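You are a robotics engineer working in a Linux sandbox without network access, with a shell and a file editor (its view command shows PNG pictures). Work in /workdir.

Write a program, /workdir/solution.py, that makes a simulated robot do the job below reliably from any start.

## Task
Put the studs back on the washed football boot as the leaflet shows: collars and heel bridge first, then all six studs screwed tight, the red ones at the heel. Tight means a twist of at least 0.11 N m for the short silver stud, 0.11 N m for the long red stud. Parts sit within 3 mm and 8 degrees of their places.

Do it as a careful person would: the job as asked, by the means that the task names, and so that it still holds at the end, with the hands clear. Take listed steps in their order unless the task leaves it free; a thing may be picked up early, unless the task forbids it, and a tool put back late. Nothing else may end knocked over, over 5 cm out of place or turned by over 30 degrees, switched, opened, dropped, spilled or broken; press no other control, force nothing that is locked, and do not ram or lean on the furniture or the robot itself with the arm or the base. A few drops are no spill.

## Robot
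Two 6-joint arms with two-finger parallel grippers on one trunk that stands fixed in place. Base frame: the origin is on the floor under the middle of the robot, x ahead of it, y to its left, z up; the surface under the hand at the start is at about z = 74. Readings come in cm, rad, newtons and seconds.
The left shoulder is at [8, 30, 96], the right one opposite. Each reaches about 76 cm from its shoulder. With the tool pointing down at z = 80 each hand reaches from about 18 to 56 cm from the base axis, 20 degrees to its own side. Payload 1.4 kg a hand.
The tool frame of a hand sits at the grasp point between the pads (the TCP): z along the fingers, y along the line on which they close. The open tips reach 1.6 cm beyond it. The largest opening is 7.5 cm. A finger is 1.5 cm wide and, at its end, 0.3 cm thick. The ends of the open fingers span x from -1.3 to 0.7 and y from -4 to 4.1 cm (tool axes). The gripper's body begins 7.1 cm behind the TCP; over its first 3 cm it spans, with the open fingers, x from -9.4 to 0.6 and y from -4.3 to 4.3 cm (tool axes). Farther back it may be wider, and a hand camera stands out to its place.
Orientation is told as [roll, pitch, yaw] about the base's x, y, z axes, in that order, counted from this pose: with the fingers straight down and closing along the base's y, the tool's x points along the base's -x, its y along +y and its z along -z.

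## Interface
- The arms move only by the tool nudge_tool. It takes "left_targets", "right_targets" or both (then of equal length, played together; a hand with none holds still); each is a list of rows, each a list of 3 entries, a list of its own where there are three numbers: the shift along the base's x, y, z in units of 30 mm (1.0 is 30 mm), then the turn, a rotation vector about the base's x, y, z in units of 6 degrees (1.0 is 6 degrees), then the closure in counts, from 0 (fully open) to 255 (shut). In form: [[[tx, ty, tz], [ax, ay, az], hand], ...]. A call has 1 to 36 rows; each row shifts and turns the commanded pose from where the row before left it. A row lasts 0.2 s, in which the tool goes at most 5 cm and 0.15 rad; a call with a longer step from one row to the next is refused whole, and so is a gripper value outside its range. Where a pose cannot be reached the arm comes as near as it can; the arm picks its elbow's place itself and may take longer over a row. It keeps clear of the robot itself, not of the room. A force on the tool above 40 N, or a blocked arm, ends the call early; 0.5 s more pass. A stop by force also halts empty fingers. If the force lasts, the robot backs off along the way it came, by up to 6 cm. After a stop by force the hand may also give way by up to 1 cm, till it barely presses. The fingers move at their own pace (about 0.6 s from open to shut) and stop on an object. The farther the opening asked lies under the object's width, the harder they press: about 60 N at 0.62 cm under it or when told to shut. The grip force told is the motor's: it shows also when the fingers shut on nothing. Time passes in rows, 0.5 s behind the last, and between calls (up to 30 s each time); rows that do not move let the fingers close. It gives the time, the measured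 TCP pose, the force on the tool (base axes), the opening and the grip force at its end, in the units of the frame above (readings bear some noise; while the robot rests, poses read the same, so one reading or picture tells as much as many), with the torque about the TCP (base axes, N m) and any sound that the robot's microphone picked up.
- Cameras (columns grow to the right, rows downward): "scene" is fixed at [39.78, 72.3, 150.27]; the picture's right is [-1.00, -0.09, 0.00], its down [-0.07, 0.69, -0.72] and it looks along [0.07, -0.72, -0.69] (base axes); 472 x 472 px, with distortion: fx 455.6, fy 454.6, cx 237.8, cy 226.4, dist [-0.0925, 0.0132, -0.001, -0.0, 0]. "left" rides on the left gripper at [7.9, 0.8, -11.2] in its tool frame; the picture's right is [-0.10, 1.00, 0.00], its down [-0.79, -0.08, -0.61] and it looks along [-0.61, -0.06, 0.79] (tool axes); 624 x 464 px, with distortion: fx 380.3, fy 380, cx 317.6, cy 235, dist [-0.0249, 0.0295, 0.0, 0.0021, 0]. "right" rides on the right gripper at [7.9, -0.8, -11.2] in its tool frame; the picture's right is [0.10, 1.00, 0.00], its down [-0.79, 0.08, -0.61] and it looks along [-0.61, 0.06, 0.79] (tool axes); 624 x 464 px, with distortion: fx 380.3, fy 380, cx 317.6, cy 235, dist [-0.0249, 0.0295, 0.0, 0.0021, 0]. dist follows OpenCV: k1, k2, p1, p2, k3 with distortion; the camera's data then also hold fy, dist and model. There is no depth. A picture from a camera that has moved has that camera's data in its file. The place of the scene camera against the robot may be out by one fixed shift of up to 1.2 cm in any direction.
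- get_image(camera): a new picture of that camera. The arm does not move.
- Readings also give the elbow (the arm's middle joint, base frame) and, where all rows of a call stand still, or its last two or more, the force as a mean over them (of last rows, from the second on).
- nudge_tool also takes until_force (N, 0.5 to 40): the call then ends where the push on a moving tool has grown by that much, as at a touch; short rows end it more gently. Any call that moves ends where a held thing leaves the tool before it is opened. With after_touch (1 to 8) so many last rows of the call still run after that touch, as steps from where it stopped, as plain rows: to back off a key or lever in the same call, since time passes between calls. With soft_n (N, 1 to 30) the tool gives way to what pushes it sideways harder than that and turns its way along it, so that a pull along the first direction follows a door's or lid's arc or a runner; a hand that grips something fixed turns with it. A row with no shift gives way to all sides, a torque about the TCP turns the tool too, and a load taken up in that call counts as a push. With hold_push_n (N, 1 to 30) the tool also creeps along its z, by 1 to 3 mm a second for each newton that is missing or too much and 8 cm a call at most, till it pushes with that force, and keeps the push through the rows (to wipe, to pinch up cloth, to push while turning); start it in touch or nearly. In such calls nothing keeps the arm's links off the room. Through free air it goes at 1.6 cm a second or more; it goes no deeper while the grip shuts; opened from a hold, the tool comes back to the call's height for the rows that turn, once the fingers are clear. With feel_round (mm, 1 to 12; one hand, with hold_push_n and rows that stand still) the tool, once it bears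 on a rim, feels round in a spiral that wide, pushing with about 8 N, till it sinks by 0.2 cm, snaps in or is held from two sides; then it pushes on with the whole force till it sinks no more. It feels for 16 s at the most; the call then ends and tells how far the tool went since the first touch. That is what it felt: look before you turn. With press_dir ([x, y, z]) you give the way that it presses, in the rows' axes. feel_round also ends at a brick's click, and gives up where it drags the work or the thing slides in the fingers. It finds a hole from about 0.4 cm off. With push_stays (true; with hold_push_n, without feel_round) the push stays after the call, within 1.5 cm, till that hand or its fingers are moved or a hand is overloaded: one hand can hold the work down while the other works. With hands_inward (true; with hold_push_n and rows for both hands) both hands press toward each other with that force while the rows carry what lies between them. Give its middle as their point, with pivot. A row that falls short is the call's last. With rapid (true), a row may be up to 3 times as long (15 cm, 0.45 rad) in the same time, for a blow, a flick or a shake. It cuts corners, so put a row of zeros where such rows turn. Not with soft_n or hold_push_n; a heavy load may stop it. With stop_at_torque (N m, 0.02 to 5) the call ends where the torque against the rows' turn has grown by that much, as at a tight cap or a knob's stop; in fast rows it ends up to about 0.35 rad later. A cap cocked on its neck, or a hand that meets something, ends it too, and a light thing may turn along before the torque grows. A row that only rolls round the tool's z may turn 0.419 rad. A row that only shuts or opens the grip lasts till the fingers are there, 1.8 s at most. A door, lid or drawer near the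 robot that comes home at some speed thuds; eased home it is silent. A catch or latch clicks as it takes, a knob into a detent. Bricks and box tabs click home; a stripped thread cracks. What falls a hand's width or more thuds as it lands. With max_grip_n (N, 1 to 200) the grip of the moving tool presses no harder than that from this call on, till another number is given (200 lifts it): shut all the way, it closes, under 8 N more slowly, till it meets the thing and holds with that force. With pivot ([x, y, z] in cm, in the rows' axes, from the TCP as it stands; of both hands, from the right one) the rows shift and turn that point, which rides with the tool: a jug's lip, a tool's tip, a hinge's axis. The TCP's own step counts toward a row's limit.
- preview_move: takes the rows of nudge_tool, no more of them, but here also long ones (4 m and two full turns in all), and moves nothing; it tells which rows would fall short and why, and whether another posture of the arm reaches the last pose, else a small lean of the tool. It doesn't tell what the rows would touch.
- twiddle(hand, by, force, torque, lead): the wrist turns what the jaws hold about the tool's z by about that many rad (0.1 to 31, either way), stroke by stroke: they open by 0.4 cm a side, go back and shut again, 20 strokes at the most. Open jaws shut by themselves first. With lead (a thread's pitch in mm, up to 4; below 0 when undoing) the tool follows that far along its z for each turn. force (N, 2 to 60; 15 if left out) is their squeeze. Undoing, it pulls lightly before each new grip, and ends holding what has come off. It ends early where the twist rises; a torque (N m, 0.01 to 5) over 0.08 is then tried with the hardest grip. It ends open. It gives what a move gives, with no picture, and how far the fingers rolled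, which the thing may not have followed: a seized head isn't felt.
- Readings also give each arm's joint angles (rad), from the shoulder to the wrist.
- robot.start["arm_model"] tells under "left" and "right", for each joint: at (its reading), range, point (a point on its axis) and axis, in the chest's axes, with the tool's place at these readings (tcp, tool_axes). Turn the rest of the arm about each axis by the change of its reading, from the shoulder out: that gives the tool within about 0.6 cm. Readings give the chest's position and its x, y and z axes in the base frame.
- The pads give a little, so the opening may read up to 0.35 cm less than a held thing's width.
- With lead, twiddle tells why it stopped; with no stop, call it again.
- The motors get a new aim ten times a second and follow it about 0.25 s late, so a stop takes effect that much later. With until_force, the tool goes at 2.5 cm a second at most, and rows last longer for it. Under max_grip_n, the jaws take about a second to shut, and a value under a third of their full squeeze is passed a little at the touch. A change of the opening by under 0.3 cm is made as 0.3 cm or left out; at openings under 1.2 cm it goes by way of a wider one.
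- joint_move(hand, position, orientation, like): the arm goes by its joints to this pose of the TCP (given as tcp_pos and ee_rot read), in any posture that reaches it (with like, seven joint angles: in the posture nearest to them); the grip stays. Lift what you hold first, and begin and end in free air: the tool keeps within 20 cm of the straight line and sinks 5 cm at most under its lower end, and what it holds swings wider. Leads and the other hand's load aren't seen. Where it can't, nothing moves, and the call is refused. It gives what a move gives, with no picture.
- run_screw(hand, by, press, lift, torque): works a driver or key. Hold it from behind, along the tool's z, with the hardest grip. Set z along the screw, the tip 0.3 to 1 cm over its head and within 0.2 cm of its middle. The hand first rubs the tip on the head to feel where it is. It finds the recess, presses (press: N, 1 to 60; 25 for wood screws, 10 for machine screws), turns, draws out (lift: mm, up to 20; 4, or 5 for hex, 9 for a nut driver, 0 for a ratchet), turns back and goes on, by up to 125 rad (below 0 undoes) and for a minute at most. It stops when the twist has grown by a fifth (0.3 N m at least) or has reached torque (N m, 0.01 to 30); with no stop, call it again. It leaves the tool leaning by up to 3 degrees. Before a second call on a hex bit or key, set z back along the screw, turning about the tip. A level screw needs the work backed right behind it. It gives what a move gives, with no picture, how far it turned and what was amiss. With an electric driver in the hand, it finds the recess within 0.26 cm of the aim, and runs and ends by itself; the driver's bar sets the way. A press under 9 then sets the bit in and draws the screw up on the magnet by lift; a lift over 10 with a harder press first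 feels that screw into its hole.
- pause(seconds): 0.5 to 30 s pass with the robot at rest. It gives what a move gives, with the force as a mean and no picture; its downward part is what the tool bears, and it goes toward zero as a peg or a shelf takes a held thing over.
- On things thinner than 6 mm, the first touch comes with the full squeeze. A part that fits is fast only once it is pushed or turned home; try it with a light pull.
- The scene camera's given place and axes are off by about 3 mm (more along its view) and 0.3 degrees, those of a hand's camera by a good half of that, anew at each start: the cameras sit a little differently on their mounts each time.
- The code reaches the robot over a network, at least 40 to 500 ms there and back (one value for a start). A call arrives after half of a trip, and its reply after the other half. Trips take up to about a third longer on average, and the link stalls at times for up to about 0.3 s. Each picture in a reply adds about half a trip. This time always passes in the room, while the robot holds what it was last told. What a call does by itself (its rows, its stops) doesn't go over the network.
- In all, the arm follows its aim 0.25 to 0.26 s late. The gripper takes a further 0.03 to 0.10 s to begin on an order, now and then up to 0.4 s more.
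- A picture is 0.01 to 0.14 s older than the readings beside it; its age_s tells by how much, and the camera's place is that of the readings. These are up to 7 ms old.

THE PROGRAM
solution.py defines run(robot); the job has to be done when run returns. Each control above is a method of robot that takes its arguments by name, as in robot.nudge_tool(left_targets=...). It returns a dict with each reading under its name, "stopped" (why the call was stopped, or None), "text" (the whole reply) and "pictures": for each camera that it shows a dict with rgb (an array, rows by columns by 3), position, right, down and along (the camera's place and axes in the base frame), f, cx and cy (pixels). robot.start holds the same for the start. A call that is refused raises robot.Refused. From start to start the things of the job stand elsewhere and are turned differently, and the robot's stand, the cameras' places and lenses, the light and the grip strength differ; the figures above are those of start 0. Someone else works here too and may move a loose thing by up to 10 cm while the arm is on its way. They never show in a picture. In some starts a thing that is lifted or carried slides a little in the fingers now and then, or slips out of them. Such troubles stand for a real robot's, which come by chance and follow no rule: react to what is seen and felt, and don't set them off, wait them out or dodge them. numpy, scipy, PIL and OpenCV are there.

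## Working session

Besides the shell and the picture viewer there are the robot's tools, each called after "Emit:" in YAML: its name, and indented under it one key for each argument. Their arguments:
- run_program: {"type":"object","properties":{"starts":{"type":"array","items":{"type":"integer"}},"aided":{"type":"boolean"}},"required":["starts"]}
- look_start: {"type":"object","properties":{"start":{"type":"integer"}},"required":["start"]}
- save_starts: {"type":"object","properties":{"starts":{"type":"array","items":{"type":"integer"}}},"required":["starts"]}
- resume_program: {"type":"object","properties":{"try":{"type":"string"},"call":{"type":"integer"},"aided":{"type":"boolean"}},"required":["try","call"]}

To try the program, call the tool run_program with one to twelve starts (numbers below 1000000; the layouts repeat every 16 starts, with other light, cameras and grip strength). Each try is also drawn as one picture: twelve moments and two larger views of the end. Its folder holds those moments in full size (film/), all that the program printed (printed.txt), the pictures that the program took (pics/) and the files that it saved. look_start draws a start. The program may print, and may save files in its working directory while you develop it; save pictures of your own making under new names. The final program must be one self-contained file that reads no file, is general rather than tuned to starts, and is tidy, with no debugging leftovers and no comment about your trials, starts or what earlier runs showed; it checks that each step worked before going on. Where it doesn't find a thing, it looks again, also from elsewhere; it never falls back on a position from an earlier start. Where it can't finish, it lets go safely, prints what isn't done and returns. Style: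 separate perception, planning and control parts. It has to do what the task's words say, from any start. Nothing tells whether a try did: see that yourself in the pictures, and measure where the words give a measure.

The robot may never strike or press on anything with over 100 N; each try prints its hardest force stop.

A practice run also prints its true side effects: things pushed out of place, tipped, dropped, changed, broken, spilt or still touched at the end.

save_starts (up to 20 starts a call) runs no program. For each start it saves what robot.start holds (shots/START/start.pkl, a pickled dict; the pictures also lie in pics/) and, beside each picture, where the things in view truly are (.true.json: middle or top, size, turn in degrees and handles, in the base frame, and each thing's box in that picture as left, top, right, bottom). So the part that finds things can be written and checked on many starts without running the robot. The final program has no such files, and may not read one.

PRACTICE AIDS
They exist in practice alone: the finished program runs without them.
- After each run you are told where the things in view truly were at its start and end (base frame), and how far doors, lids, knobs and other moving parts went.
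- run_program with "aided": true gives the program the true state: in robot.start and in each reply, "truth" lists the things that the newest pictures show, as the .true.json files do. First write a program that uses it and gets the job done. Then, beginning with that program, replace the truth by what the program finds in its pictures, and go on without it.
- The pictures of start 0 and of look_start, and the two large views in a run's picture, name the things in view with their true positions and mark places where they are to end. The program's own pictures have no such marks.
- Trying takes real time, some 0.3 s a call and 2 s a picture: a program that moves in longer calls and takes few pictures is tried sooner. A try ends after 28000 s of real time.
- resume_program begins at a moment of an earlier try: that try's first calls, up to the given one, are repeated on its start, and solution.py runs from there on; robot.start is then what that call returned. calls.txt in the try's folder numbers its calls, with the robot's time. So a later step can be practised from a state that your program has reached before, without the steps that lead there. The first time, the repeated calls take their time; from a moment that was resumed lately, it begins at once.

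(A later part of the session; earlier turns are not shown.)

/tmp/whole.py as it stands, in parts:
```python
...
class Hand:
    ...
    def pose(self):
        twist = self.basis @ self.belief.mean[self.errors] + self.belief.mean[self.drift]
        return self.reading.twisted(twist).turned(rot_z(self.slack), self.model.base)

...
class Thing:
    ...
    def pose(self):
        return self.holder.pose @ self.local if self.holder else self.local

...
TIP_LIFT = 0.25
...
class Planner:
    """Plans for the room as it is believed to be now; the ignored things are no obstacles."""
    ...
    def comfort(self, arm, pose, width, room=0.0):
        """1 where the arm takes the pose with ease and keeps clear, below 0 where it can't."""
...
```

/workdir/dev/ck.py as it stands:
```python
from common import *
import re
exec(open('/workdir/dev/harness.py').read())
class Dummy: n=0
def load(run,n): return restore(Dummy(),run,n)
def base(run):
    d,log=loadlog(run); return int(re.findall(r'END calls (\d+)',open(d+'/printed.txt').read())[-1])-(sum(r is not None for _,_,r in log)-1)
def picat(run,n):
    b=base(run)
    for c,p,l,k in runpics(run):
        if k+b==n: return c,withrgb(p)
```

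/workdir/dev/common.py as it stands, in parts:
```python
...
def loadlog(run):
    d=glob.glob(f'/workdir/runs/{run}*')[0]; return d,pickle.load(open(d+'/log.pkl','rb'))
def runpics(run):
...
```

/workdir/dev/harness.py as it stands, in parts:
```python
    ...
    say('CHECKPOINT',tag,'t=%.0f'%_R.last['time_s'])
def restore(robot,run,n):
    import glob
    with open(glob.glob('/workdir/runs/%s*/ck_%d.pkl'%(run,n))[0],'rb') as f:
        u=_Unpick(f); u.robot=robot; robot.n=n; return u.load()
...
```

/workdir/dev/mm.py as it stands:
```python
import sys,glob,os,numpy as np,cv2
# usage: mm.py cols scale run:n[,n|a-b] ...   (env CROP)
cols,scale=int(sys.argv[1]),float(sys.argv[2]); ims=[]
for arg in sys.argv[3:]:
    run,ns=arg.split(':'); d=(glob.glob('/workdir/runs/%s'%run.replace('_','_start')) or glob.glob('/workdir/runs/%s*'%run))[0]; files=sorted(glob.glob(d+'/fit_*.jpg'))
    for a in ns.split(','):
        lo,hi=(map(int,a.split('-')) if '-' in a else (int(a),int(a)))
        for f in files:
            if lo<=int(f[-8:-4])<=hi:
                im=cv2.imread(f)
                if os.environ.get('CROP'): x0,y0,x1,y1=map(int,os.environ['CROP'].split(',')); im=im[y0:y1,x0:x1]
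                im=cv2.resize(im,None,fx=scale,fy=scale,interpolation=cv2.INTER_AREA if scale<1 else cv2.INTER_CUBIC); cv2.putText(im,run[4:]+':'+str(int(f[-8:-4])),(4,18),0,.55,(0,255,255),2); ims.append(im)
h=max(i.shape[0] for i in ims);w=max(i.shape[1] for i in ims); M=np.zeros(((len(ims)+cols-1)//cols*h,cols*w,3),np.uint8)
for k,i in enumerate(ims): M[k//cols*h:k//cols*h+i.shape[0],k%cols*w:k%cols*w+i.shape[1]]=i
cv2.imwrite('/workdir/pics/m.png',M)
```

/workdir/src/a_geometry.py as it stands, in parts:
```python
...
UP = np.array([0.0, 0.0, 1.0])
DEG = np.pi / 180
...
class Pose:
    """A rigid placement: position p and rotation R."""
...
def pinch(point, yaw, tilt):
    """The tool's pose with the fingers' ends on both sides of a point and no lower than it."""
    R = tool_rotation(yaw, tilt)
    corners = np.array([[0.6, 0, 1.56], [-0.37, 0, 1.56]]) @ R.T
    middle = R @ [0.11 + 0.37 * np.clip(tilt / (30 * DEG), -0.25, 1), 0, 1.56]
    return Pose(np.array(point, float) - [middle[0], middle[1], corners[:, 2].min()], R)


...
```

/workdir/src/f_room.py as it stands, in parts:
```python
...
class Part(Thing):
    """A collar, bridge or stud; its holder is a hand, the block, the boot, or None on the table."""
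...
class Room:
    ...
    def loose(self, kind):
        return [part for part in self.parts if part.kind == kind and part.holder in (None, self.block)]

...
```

View /workdir/pics/m.png

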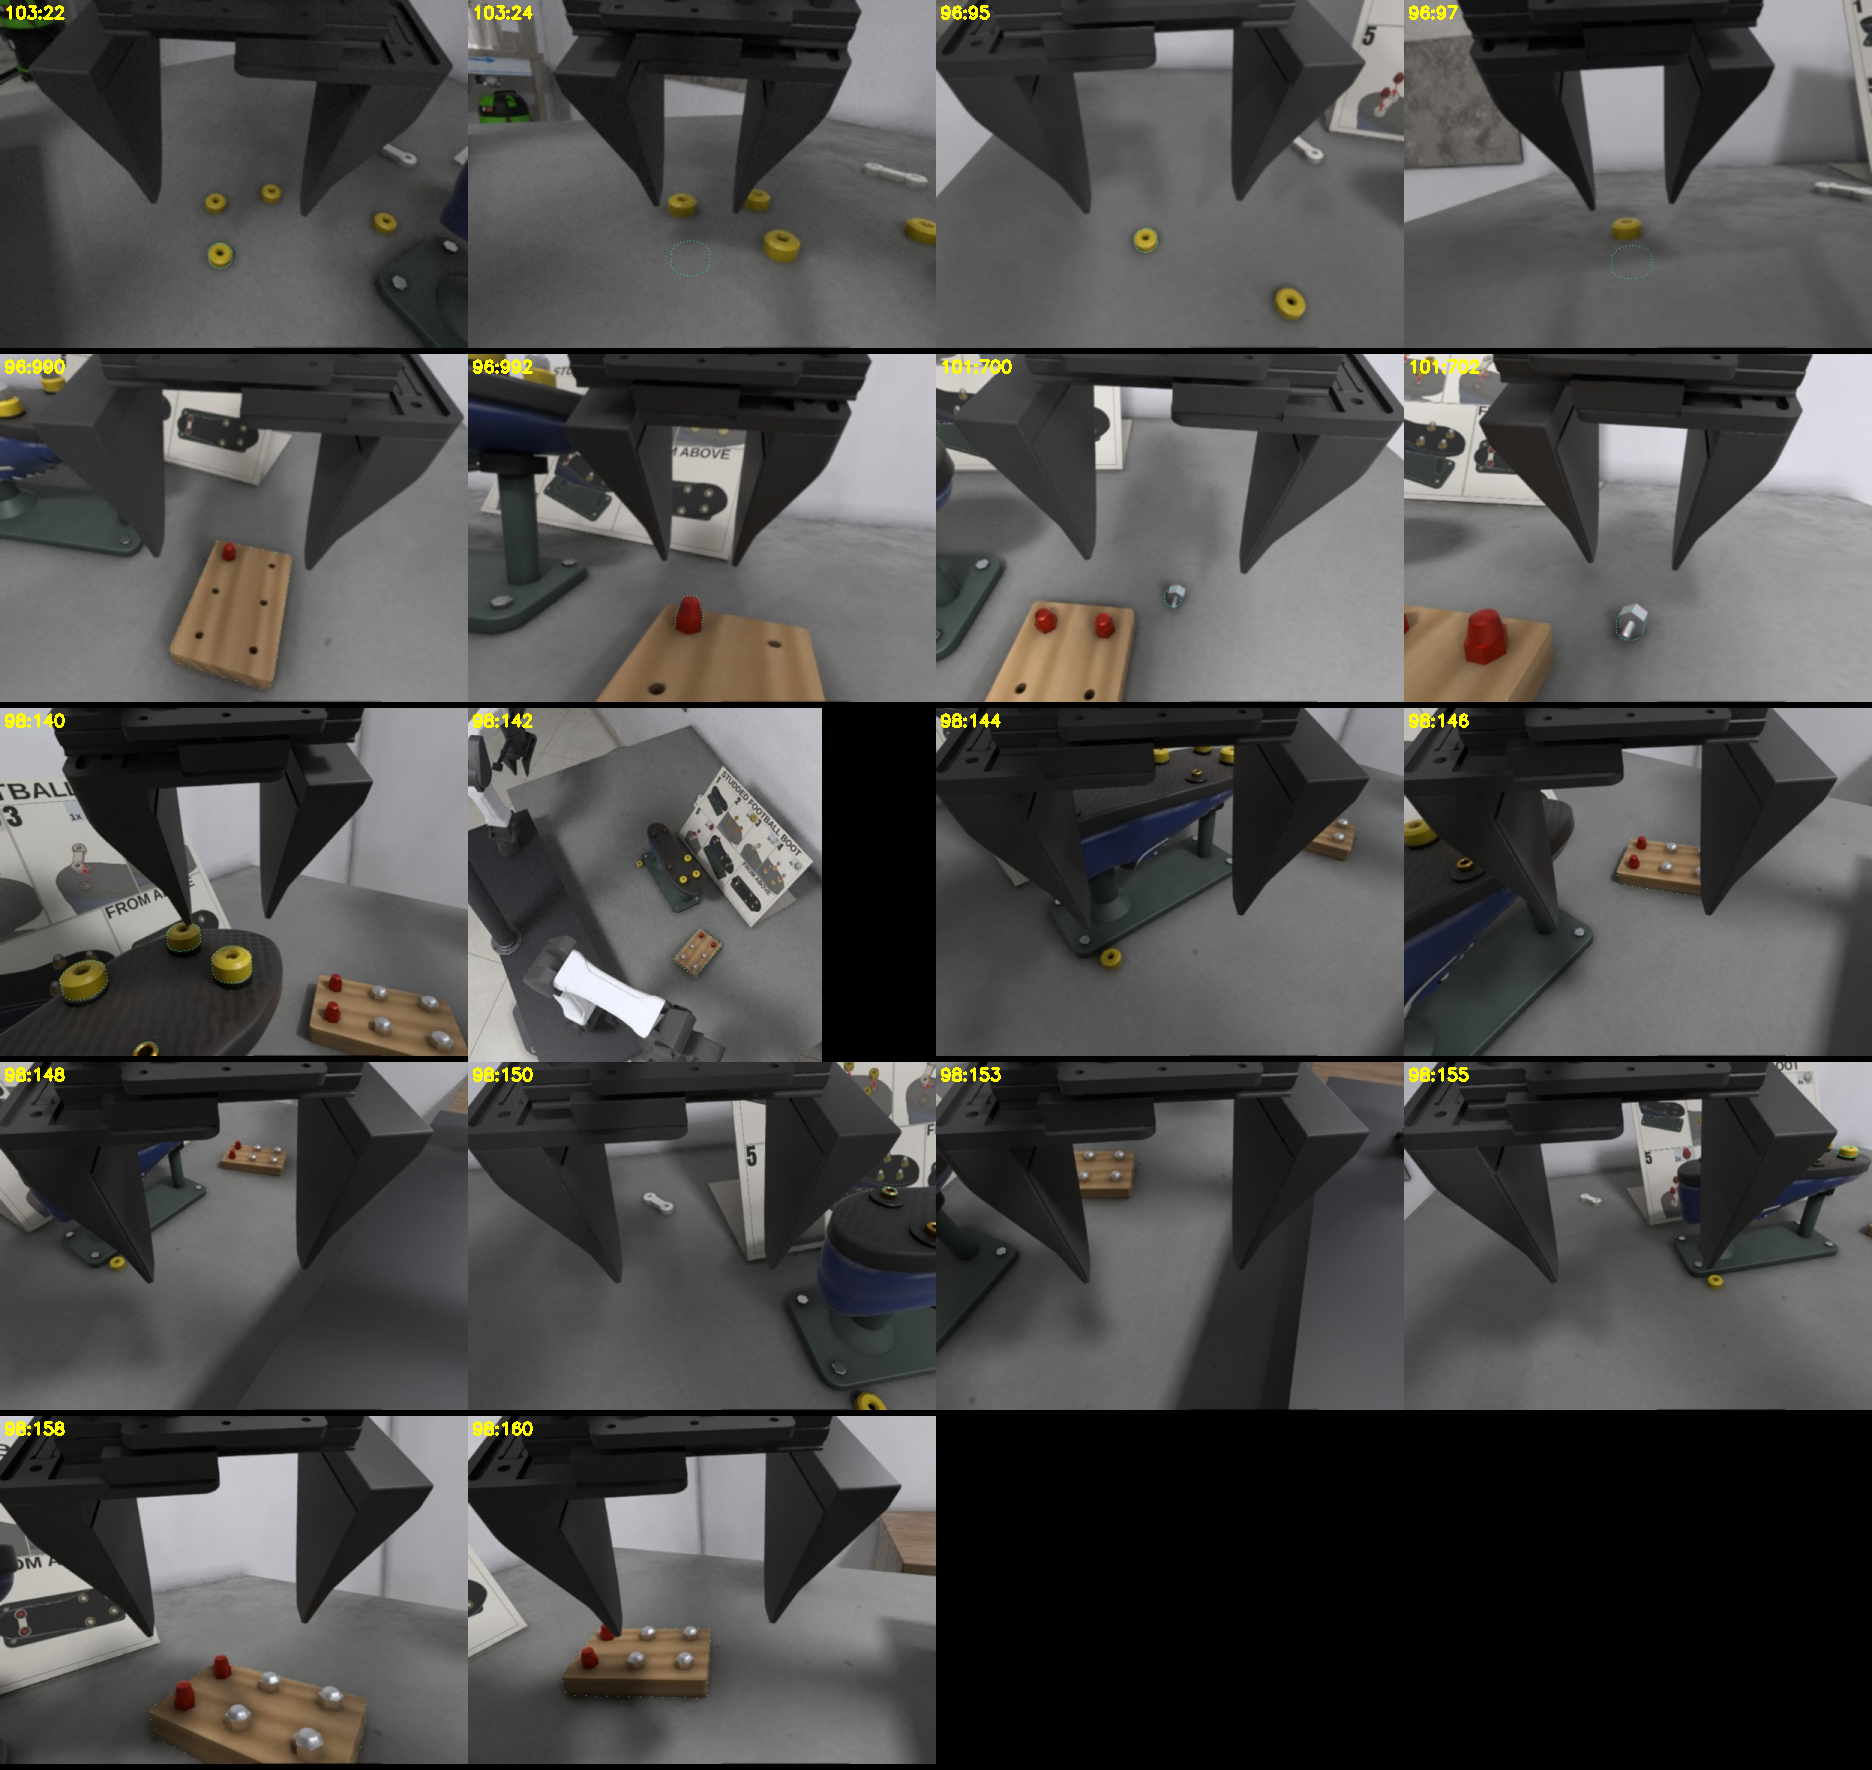

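```bash
cd /workdir; for a in 96:146 96:179 98:67 99:35 99:68 99:142 101:102; do s=${a%:*}; n=${a#*:}; grep -A3 "^$n  agree" runs/025_start$s/printed.txt | cut -c1-60 | tr '\n' ';'; grep "took" runs/025_start$s/printed.txt | awk -v n=$n '$1<n{l=$0}END{print l}'; done; CROP=222,190,402,370 python dev/mm.py 7 1.5 025_96:146,179 025_98:67 025_99:35,68,142 025_101:102
```

```text
146  agree 0.11;146  fit co0.67;155 lowered [-0.02  0.02  0.36] l p [52.05 -5.42 91.55] lag ;158 lowered [-0.08 -0.01  0.07] l p [51.98 -5.39 91.27] lag ;140 took 2.0 [ 0.06  0.   -0.09]
179  agree 0.00;179  fit br0.47;181  fit ;181  agree 0.38;175 took 1.98 [-0.02  0.   -0.15]
67  agree 0.00;67  fit co1.00;71  fit br1.00 br0.92 br1.00 br1.00 | co0.78;71  agree 1.00;63 took 1.98 [-0.04  0.    0.03]
35  agree 0.04;35  fit co0.78;37  fit br0.92 br0.97 br0.83 br0.86;37  agree 0.78;32 took 2.0 [-0.09  0.   -0.06]
68  agree 0.25;68  fit co0.81;70  fit br1.00 br0.86 br0.89 | co0.94;70  agree 0.67;64 took 2.01 [-0.15  0.   -0.1 ]
142  agree 0.21;142  fit ;152 lowered [ 0.25 -0.02 -0.19] r p [ 47.36 -31.1   91.25] l;156  fit br1.00 br1.00 | co1.00 | co0.89 | co0.97 | co1.00;135 took 2.0 [0.11 0.   0.05]
102  agree 0.16;102  fit co0.86;104  fit br0.89 br0.76 | co0.92 | co1.00;104  agree 0.79;99 took 2.0 [ 0.18  0.   -0.06]
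```

View /workdir/pics/m.png

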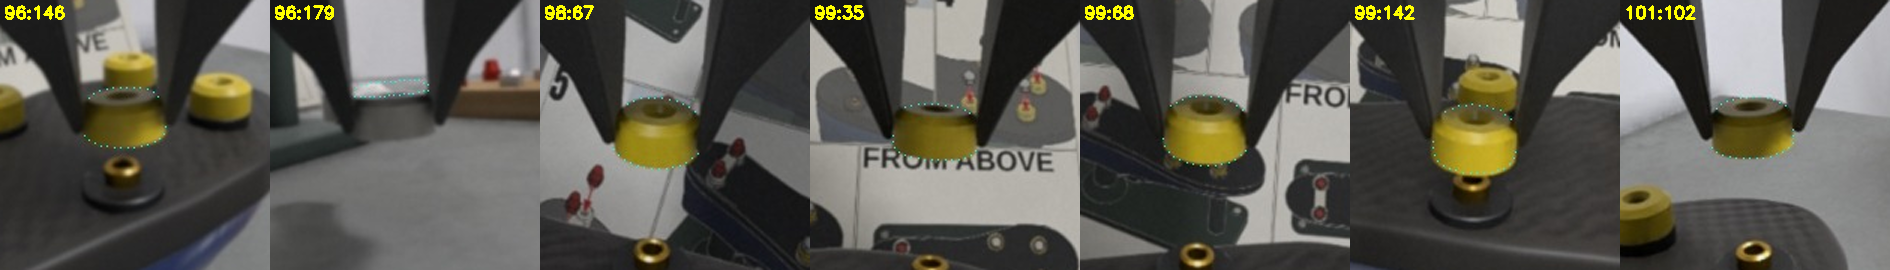

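```bash
cd /workdir/dev; sed -i "s#def restore(robot,run,n):#def restore(robot,run,n):\n    run=run.replace('_','_start') if 'start' not in run else run#" harness.py; sed -i "s#    d=glob.glob(f'/workdir/runs/{run}\*')\[0\]; return d#    d=glob.glob('/workdir/runs/%s*'%run.replace('_','_start'))[0]; return d#" common.py; cat > t21.py <<'E'
from ck import *
for run,n,where in (('025_102',123,None),('025_98',337,(43.4-0.55,12.7+0.3))):
    job=load(run,n); room=job.room; arm=job.rig.arms[0]
    if where: part=Part(room.belief,'collar',Pose([*where,74]),np.zeros(6))
    else: part=room.loose('collar')[0]
    print(part.pose.p,room.boot.pose.p)
    pl=Planner(room,part)
    print('     ',' '.join('%4d'%y for y in range(-180,180,15)))
    for tilt in range(-45,56,10):
        print('%4d '%tilt,' '.join(('%4.1f'%c if c>0 else '   .') for y in range(-180,180,15) for c in [pl.comfort(arm,pinch(part.pose.p+TIP_LIFT*UP,y*DEG,tilt*DEG),3.8)]))
E
python t21.py; cd ..; python dev/mm.py 2 1.5 025_102:120,84-86
```

```text
[19.99 41.03 74.  ] [38.15 40.03 89.28]
      -180 -165 -150 -135 -120 -105  -90  -75  -60  -45  -30  -15    0   15   30   45   60   75   90  105  120  135  150  165
 -45     .    .    .    .    .    .    .    .    .    .    .    .    .    .    .    .    .    .    .    .    .    .    .    .
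 -35     .    .    .    .    .    .    .  0.1  1.0  0.2    .    .    .    .  0.2  0.3  0.3  1.0  1.0  1.0  1.0    .    .    .
 -25     .    .    .    .    .    .    .    .  0.9    .    .    .    .    .  0.9  0.9  0.9  0.9  0.9  0.9  0.4    .    .    .
 -15     .    .    .    .    .    .    .    .  0.5  0.3    .    .    .  0.3  0.5  0.5  0.5  0.5  0.5  0.1    .    .    .    .
  -5     .    .    .    .    .    .    .    .    .  0.4  0.3    .    .    .    .    .    .    .    .    .    .    .    .    .
   5     .    .    .    .    .    .    .    .    .    .    .    .    .    .    .    .    .    .    .    .    .    .    .    .
  15     .    .    .    .    .    .    .    .    .    .    .    .    .    .    .    .    .    .    .    .    .    .    .    .
  25     .    .    .    .    .    .    .    .    .    .    .    .    .    .    .    .    .    .    .    .    .    .    .    .
  35     .    .    .    .    .    .    .    .    .    .    .    .    .    .    .    .    .    .    .    .    .    .    .    .
  45     .    .    .    .    .    .    .    .    .    .    .    .    .    .    .    .    .    .    .    .    .    .    .    .
  55     .    .    .    .    .    .    .    .    .    .    .    .    .    .    .    .    .    .    .    .    .    .    .    .
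[42.85 13.   74.  ] [49.4  12.12 89.18]
      -180 -165 -150 -135 -120 -105  -90  -75  -60  -45  -30  -15    0   15   30   45   60   75   90  105  120  135  150  165
 -45     .    .    .    .    .    .    .    .    .    .    .    .    .    .    .    .    .    .    .    .    .    .    .    .
 -35     .    .    .    .    .    .    .    .    .    .    .    .    .    .    .    .    .    .    .    .    .    .    .    .
 -25     .    .    .    .    .    .    .    .    .    .    .    .    .    .    .    .    .    .    .    .    .    .    .    .
 -15     .    .    .    .    .    .    .    .    .    .    .    .    .    .    .    .    .    .    .    .    .    .    .    .
  -5     .    .    .    .    .    .    .    .    .    .    .    .    .    .    .    .    .    .    .    .    .    .    .    .
   5     .    .    .    .    .    .    .    .    .    .    .    .    .    .    .    .    .    .    .    .    .    .    .    .
  15     .    .    .    .    .    .    .    .    .    .    .    .    .    .    .    .    .    .    .    .    .    .    .    .
  25     .    .    .    .    .    .    .    .    .    .    .    .    .    .    .    .    .    .    .    .    .    .    .    .
  35     .    .    .    .    .    .    .    .    .    .    .  0.0    .    .    .    .    .    .    .    .    .    .    .    .
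  45     .    .    .    .    .    .    .    .    .    .    .  0.6  0.9  0.3    .    .    .    .    .    .    .    .    .    .
  55     .    .    .    .    .    .    .    .    .    .    .  0.1  0.1  0.1    .    .    .    .    .    .    .    .    .    .
```

View /workdir/pics/m.png

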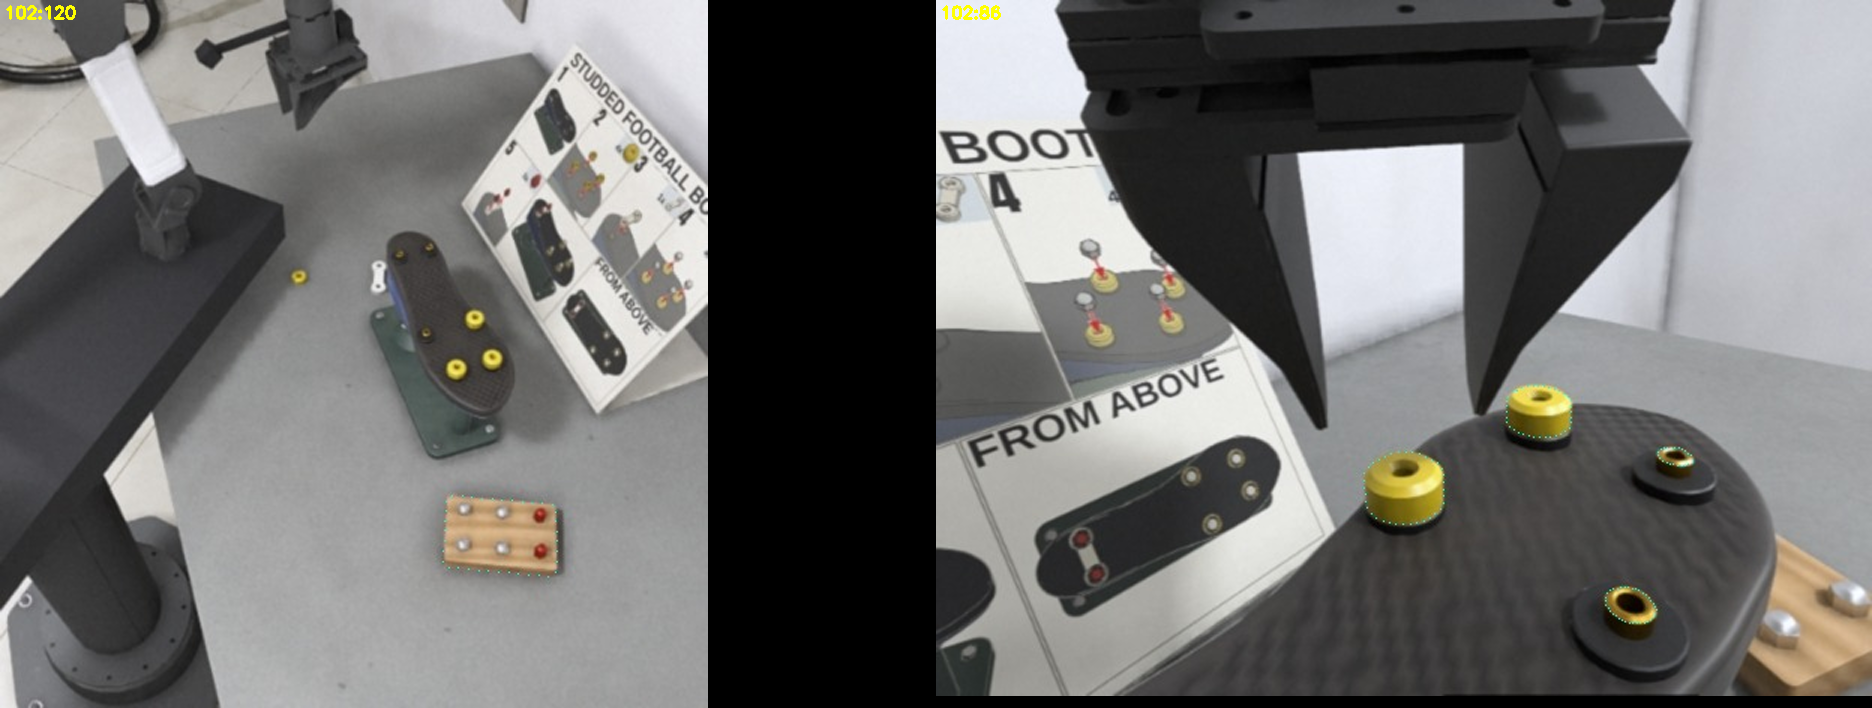

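```bash
cd /workdir; wc -l src/*.py; cat src/a_geometry.py src/b_models.py
```

```text
  193 src/a_geometry.py
  106 src/b_models.py
  146 src/c_vision.py
  255 src/d_belief.py
  169 src/e_finding.py
  114 src/f_room.py
  192 src/g_planning.py
  163 src/h_arm.py
  324 src/i_skills.py
   88 src/j_job.py
 1750 total
import contextlib
import itertools
import re
from collections import Counter, namedtuple

import cv2
import numpy as np
from scipy import ndimage
from scipy.linalg import block_diag
from scipy.signal import find_peaks
from scipy.spatial import ConvexHull

# =============================================================================
# Geometry and kinematics (cm, rad)
# =============================================================================

UP = np.array([0.0, 0.0, 1.0])
DEG = np.pi / 180
SIDES = ("left", "right")
TOOL_DOWN = np.diag([-1.0, 1.0, -1.0])


def rot_x(a):
    c, s = np.cos(a), np.sin(a)
    return np.array([[1, 0, 0], [0, c, -s], [0, s, c]])


def rot_y(a):
    c, s = np.cos(a), np.sin(a)
    return np.array([[c, 0, s], [0, 1, 0], [-s, 0, c]])


def rot_z(a):
    c, s = np.cos(a), np.sin(a)
    return np.array([[c, -s, 0], [s, c, 0], [0, 0, 1]])


def rot_exp(vector):
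    return cv2.Rodrigues(np.asarray(vector, float))[0]


def rot_log(R):
    w = np.array([R[2, 1] - R[1, 2], R[0, 2] - R[2, 0], R[1, 0] - R[0, 1]]) / 2
    sine, cosine = np.linalg.norm(w), (np.trace(R) - 1) / 2
    if sine < 1e-6 and cosine < 0:
        return cv2.Rodrigues(R)[0].ravel()
    return w * np.arctan2(sine, cosine) / max(sine, 1e-12)


def wrap(angle, period=2 * np.pi):
    return (angle + period / 2) % period - period / 2


def heading(angle):
    return np.array([np.cos(angle), np.sin(angle), 0.0])


def bearing(vector):
    return np.arctan2(vector[1], vector[0])


def level_gap(a, b):
    return np.hypot(a[0] - b[0], a[1] - b[1])


class Pose:
    """A rigid placement: position p and rotation R."""

    def __init__(self, p=(0, 0, 0), R=None):
        self.p = np.array(p, float)
        self.R = np.eye(3) if R is None else R

    def __matmul__(self, other):
        return Pose(self.p + self.R @ other.p, self.R @ other.R)

    def inverse(self):
        return Pose(-self.R.T @ self.p, self.R.T)

    def apply(self, points):
        return np.asarray(points, float) @ self.R.T + self.p

    def local(self, points):
        return (np.asarray(points, float) - self.p) @ self.R

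    def shifted(self, shift):
        return Pose(self.p + shift, self.R)

    def turned(self, R, about):
        return Pose(about + R @ (self.p - about), R @ self.R)

    def twisted(self, twist):
        return Pose(self.p + twist[:3], rot_exp(twist[3:]) @ self.R)

    def twist_to(self, other):
        return np.r_[other.p - self.p, rot_log(other.R @ self.R.T)]


def tool_rotation(yaw, tilt, roll=0.0):
    """Fingers tilted forward from straight down, toward the bearing yaw."""
    return rot_z(yaw) @ rot_y(-tilt) @ rot_z(roll) @ TOOL_DOWN


def pinch(point, yaw, tilt):
    """The tool's pose with the fingers' ends on both sides of a point and no lower than it."""
    R = tool_rotation(yaw, tilt)
    corners = np.array([[0.6, 0, 1.56], [-0.37, 0, 1.56]]) @ R.T
    middle = R @ [0.11 + 0.37 * np.clip(tilt / (30 * DEG), -0.25, 1), 0, 1.56]
    return Pose(np.array(point, float) - [middle[0], middle[1], corners[:, 2].min()], R)


class Kinematics:
    """Closed-form model of one arm: swing, shoulder, elbow, wrist pitch, wrist yaw, roll."""

    SHOULDER_OUT, UPPER_ARM, WRIST_LINK = 2.0, 26.4, 7.4
    FOREARM = np.array([24.5, 0.0, 6.0])
    FLANGE = np.array([[0.0, 0, 1], [0, 1, 0], [-1, 0, 0]])
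    WRIST_TO_TCP = np.array([4.4, 0.0, 16.635])
    LOW = np.array([-2.5, -1.5, 0.36, -1.51, -1.51, -2.03])
    HIGH = np.array([2.5, 2.03, 3.0, 1.51, 1.51, 2.03])

    def __init__(self, side):
        self.base = np.array([6.0, 30.0 if side == "left" else -30.0, 96.0])

    def chain(self, q):
        """The tool's pose, and a point on each joint's axis with that axis."""
        R = rot_z(q[0])
        shoulder, across = self.base + R[:, 0] * self.SHOULDER_OUT, R[:, 1]
        R = R @ rot_y(q[1])
        elbow = shoulder + R[:, 2] * self.UPPER_ARM
        R = R @ rot_y(q[2] - np.pi / 2)
        wrist = elbow + R @ self.FOREARM
        R = R @ rot_y(q[3])
        hand, yaw_axis = wrist + R[:, 0] * self.WRIST_LINK, R[:, 2]
        R = R @ rot_z(q[4]) @ rot_x(q[5]) @ self.FLANGE
        points = np.array([self.base, shoulder, elbow, wrist, hand, hand])
        axes = np.array([UP, across, across, across, yaw_axis, R[:, 2]])
        return Pose(hand + R @ self.WRIST_TO_TCP, R), points, axes

    def forward(self, q):
        return self.chain(q)[0]

    def solve(self, pose):
        """Joint angles for a pose; beyond reach, those of the stretched arm."""
        hand = pose.p - pose.R @ self.WRIST_TO_TCP - self.base
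        swing = bearing(hand)
        M = rot_z(-swing) @ pose.R @ self.FLANGE.T
        pitch = np.arctan2(-M[2, 0], M[0, 0])
        out = np.hypot(*hand[:2]) - self.SHOULDER_OUT - self.WRIST_LINK * np.cos(pitch)
        rise = hand[2] + self.WRIST_LINK * np.sin(pitch)
        a, b = self.UPPER_ARM, np.linalg.norm(self.FOREARM)
        bend = np.arccos(np.clip((out**2 + rise**2 - a * a - b * b) / (2 * a * b), -1, 1))
        shoulder = np.arctan2(out, rise) - np.arctan2(b * np.sin(bend), a + b * np.cos(bend))
        elbow = bend + np.arctan2(self.FOREARM[2], self.FOREARM[0])
        return np.array([swing, shoulder, elbow, pitch - shoulder - elbow + np.pi / 2,
                         np.arcsin(np.clip(M[1, 0], -1, 1)), np.arctan2(-M[1, 2], M[1, 1])])

    def attainable(self, pose):
        """The pose itself, or one that is turned and drawn in as far as the joints' ranges ask."""
        for _ in range(4):
            q = self.solve(pose)
            kept = np.clip(q, self.LOW + 0.01, self.HIGH - 0.01)
            if np.array_equal(q, kept):
                return pose
            pose = Pose(pose.p, self.forward(kept).R)
        return self.forward(kept)

    def ease(self, q):
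        """1 or more well inside the joints' ranges and the reach, below 0 outside."""
        bend = q[2] - np.arctan2(self.FOREARM[2], self.FOREARM[0])
        spare = (self.UPPER_ARM + np.linalg.norm(self.FOREARM)) * (1 - np.cos(bend / 2))
        return min(np.min(q - self.LOW) / 0.2, np.min(self.HIGH - q) / 0.2, (spare - 0.2) / 2)

    def links(self, q):
        """Spheres (x, y, z, radius) that fill the arm from the shoulder to the wrist."""
        _, points, axes = self.chain(q)
        centres = np.vstack([np.linspace(points[1], points[2], 6), np.linspace(points[2], points[3], 7)[1:],
                             points[4], points[4] + 4.5 * axes[4]])
        return np.c_[centres, [4.0] * 12 + [3.4] * 2]

    def error_basis(self, q):
        """Tool twists for joint offsets, a skewed gripper mount and sag, in units of their spread."""
        tool, points, axes = self.chain(q)
        joints = np.c_[np.cross(axes, tool.p - points), axes].T
        mount = np.kron(np.eye(2), tool.R)
        weight_at = points[5] + 7 * tool.R[:, 2]
        load = np.sum(axes * np.cross(weight_at - points, -UP), axis=1) / 30
        return np.c_[joints * [0.02, 0.015, 0.02, 0.04, 0.04, 0.04],
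                     mount * [0.5, 0.5, 0.5, 0.04, 0.04, 0.04],
                     (joints * load)[:, 1:5] * [0.015, 0.02, 0.04, 0.04],
                     np.eye(6) * [0.3, 0.3, 0.3, 0.006, 0.006, 0.006]]


ARMS = {side: Kinematics(side) for side in SIDES}

# =============================================================================
# Shapes of the things and of the hand
# =============================================================================

TABLE_Z = 74.0
SEAT_HEIGHT = 15.3              # the pads on the sole, above the table
COLLAR_HEIGHT = 1.0
BLOCK_HEIGHT = 2.0
SHANK_LENGTH = 1.1
HEX_HEIGHT = 0.72
SOCKETS = np.array([[2.0, 0, 0], [-2.0, 0, 0], [2.9, -12.8, 0], [-3.3, -12.8, 0],
                    [2.5, -18.8, 0], [-1.9, -18.8, 0]])
HEEL, FOREFOOT = (0, 1), (2, 3, 4, 5)
BLOCK_HOLES = np.array([[x, y, BLOCK_HEIGHT] for x in (-4.5, 0, 4.5) for y in (2.3, -2.3)])
FINGER_END = np.array([0.3, 0.0, 1.56])


def lathe(*profile, sides=32, at=(0, 0)):
    """Points of a body of revolution, from (radius, height) pairs."""
    angles = np.arange(sides) * 2 * np.pi / sides
    return np.vstack([np.c_[at[0] + r * np.cos(angles), at[1] + r * np.sin(angles), np.full(sides, z)]
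                      for r, z in profile])


def box(xs, ys, zs):
    return np.array(list(itertools.product(xs, ys, zs)), float)


class Shape:
    """A union of convex pieces; hue names the colour by which its outline is told."""

    def __init__(self, hue, *pieces):
        self.hue, self.pieces = hue, pieces
        self.faces = [np.unique(ConvexHull(piece).equations.round(4), axis=0) for piece in pieces]
        points = np.vstack(pieces)
        self.middle = (points.min(0) + points.max(0)) / 2
        self.radius = np.linalg.norm(points - self.middle, axis=1).max()

    def blocks(self, eye, points, grow, skip=None):
        """Which of the points are hidden from the eye (both in the shape's own frame)."""
        hidden = np.zeros(len(points), bool)
        for k, faces in enumerate(self.faces):
            start = faces[:, :3] @ eye + faces[:, 3] - grow
            slope = (points - eye) @ faces[:, :3].T
            t = -start / np.where(np.abs(slope) < 1e-9, 1e-9, slope)
            enter = np.where(slope < 0, t, 0).max(axis=1)
            leave = np.where(slope >= 0, t, 1).min(axis=1)
            hidden |= (enter < leave) if skip is None else (enter < leave) & (skip != k)
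        return hidden

    def distance(self, points):
        """A lower bound on each point's distance from the shape."""
        return np.min([(points @ f[:, :3].T + f[:, 3]).max(axis=1) for f in self.faces], axis=0)


FINGER_TIP = np.vstack([box((-0.37, 0.6), (0, 0.29), (1.56,)), box((-1.4, 0.6), (0, 0.52), (0.5,))])
FINGER_BLADE = np.vstack([box((-1.4, 0.6), (0, 0.6), (0.6,)), box((-4.2, 0.6), (0, 1.7), (-2.5,)),
                          box((-8.5, 0.6), (0, 2.6), (-5.6, -6.8))])
FINGERS = [(sign, Shape(hue, piece * [1, sign, 1]))
           for hue, piece in (("dark", FINGER_TIP), (None, FINGER_BLADE)) for sign in (1, -1)]
PALM = Shape(None, box((-9.4, 0.6), (-5.0, 5.0), (-5.5, -10.0)))


def gripper_parts(width):
    return [(shape, Pose([0, sign * width / 2, 0])) for sign, shape in FINGERS] + [(PALM, Pose())]


def hand_spheres(width):
    """Spheres (x, y, z, radius) in tool axes that fill fingers, palm, wrist and camera."""
    finger = np.array([[0.1, 0.15, 1.0, 0.3], [-0.4, 0.3, -0.3, 0.7], [-0.5, 0.8, -2.5, 1.0], [-3.0, 0.8, -2.6, 1.0],
                       [-0.7, 1.3, -5.6, 1.3], [-4.0, 1.3, -5.6, 1.3], [-7.2, 1.3, -6.0, 1.3]]) + [0, width / 2, 0, 0]
    body = [[x, y, -8.5, 2.0] for x in (-7.4, -4.4, -1.4) for y in (-2.8, 2.8)] + [[-4.4, 0, -12.5, 3.2]]
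    camera = [[2.0, 0, -12.5, 0.8], [5.0, 0, -12.5, 0.8], [8.5, 0.8, -12.0, 1.4], [8.5, -0.8, -12.0, 1.4]]
    return np.vstack([finger, finger * [1, -1, 1, 1], body, camera])


def slab(low, high, *discs):
    return np.vstack([lathe((r, low), (r, high), sides=12, at=(x, y)) for x, y, r in discs])


BOSS = Shape("brass", lathe((0.46, 0.4), (0.36, 0.5)))
COLLAR = Shape("yellow", lathe((1.0, 0), (1.05, 0.06), (1.05, 0.8), (0.8, COLLAR_HEIGHT)))
RING_TOP = Shape("white", lathe((1.05, 0.8), (0.8, COLLAR_HEIGHT)))
BRIDGE = Shape("white", *[lathe((1.0, 0), (1.05, 0.06), (1.05, 0.72), at=(x, 0)) for x in (2, -2)],
               box((-2, 2), (-0.6, 0.6), (0, 0.85)))
RED_HEAD = Shape("red", lathe((0.75, 0), (0.75, HEX_HEIGHT), (0.45, 1.65), (0.35, 1.7), sides=16))
SILVER_HEAD = Shape(None, lathe((0.75, 0), (0.75, HEX_HEIGHT), (0.3, 1.2), sides=16))
BLOCK = Shape("wood", slab(0, BLOCK_HEIGHT, *[(x, y, 0.4) for x in (-6.1, 6.1) for y in (-3.8, 3.8)]))
BOOT = Shape(None,
             np.vstack([slab(-2.2, -0.3, (0, 0.3, 3.9), (-0.2, -13, 5.0), (0.3, -19.7, 4.2)),
                        slab(-8.6, -8.5, (0, 0.4, 3.4), (0, -5, 3.0)), slab(-5.1, -5, (0, -19, 2.8))]),
             box((-5.5, 5.5), (3.2, -21.4), (-SEAT_HEIGHT, 1.2 - SEAT_HEIGHT)),
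             lathe((3.0, -14.3), (1.5, -8), sides=8, at=(0, -2)), lathe((1.3, -14.3), (1.3, -4), sides=8, at=(0, -18.7)))
BOOT_MIDDLE = np.array([0.0, -9.5, 0.0])
LEAFLET = Shape(None, np.array([[x, y, z] for x, z in ((0, 0), (15.3, 26.5), (19.3, 0)) for y in (-21.0, 21.0)]))
PAGE_SHADES = np.array([[int(shade) for shade in row] for row in """
    878777788777788788899  878777788778888878899  799997898568998789978  868999999999999999999
    722348979999989998999  733336555699879866679  865346444477555655557  899986444477455555556
    888887666788655666568  689858779999988788889  899887333557999999999  888888322323575555469
    887788323323653222227  865567433333874334459  754446876434889999999  765556777777778888888
    """.split()], float).ravel()
PAGE_POINTS = np.array([[15.3 * up, y, 26.5 * up] for up in np.arange(15.5, 0, -1) / 16 for y in range(20, -21, -2)])
PLATFORM = Shape(None, box((-12, 17), (-42, 42), (83, 87.5)), box((-12, -2), (-5, 5), (87, 150)))
SHAPES = {"collar": [(COLLAR, Pose())], "silver stud": [(SILVER_HEAD, Pose())], "red stud": [(RED_HEAD, Pose())],
          "bridge": [(BRIDGE, Pose()), (RING_TOP, Pose([2, 0, 0])), (RING_TOP, Pose([-2, 0, 0]))]}
```

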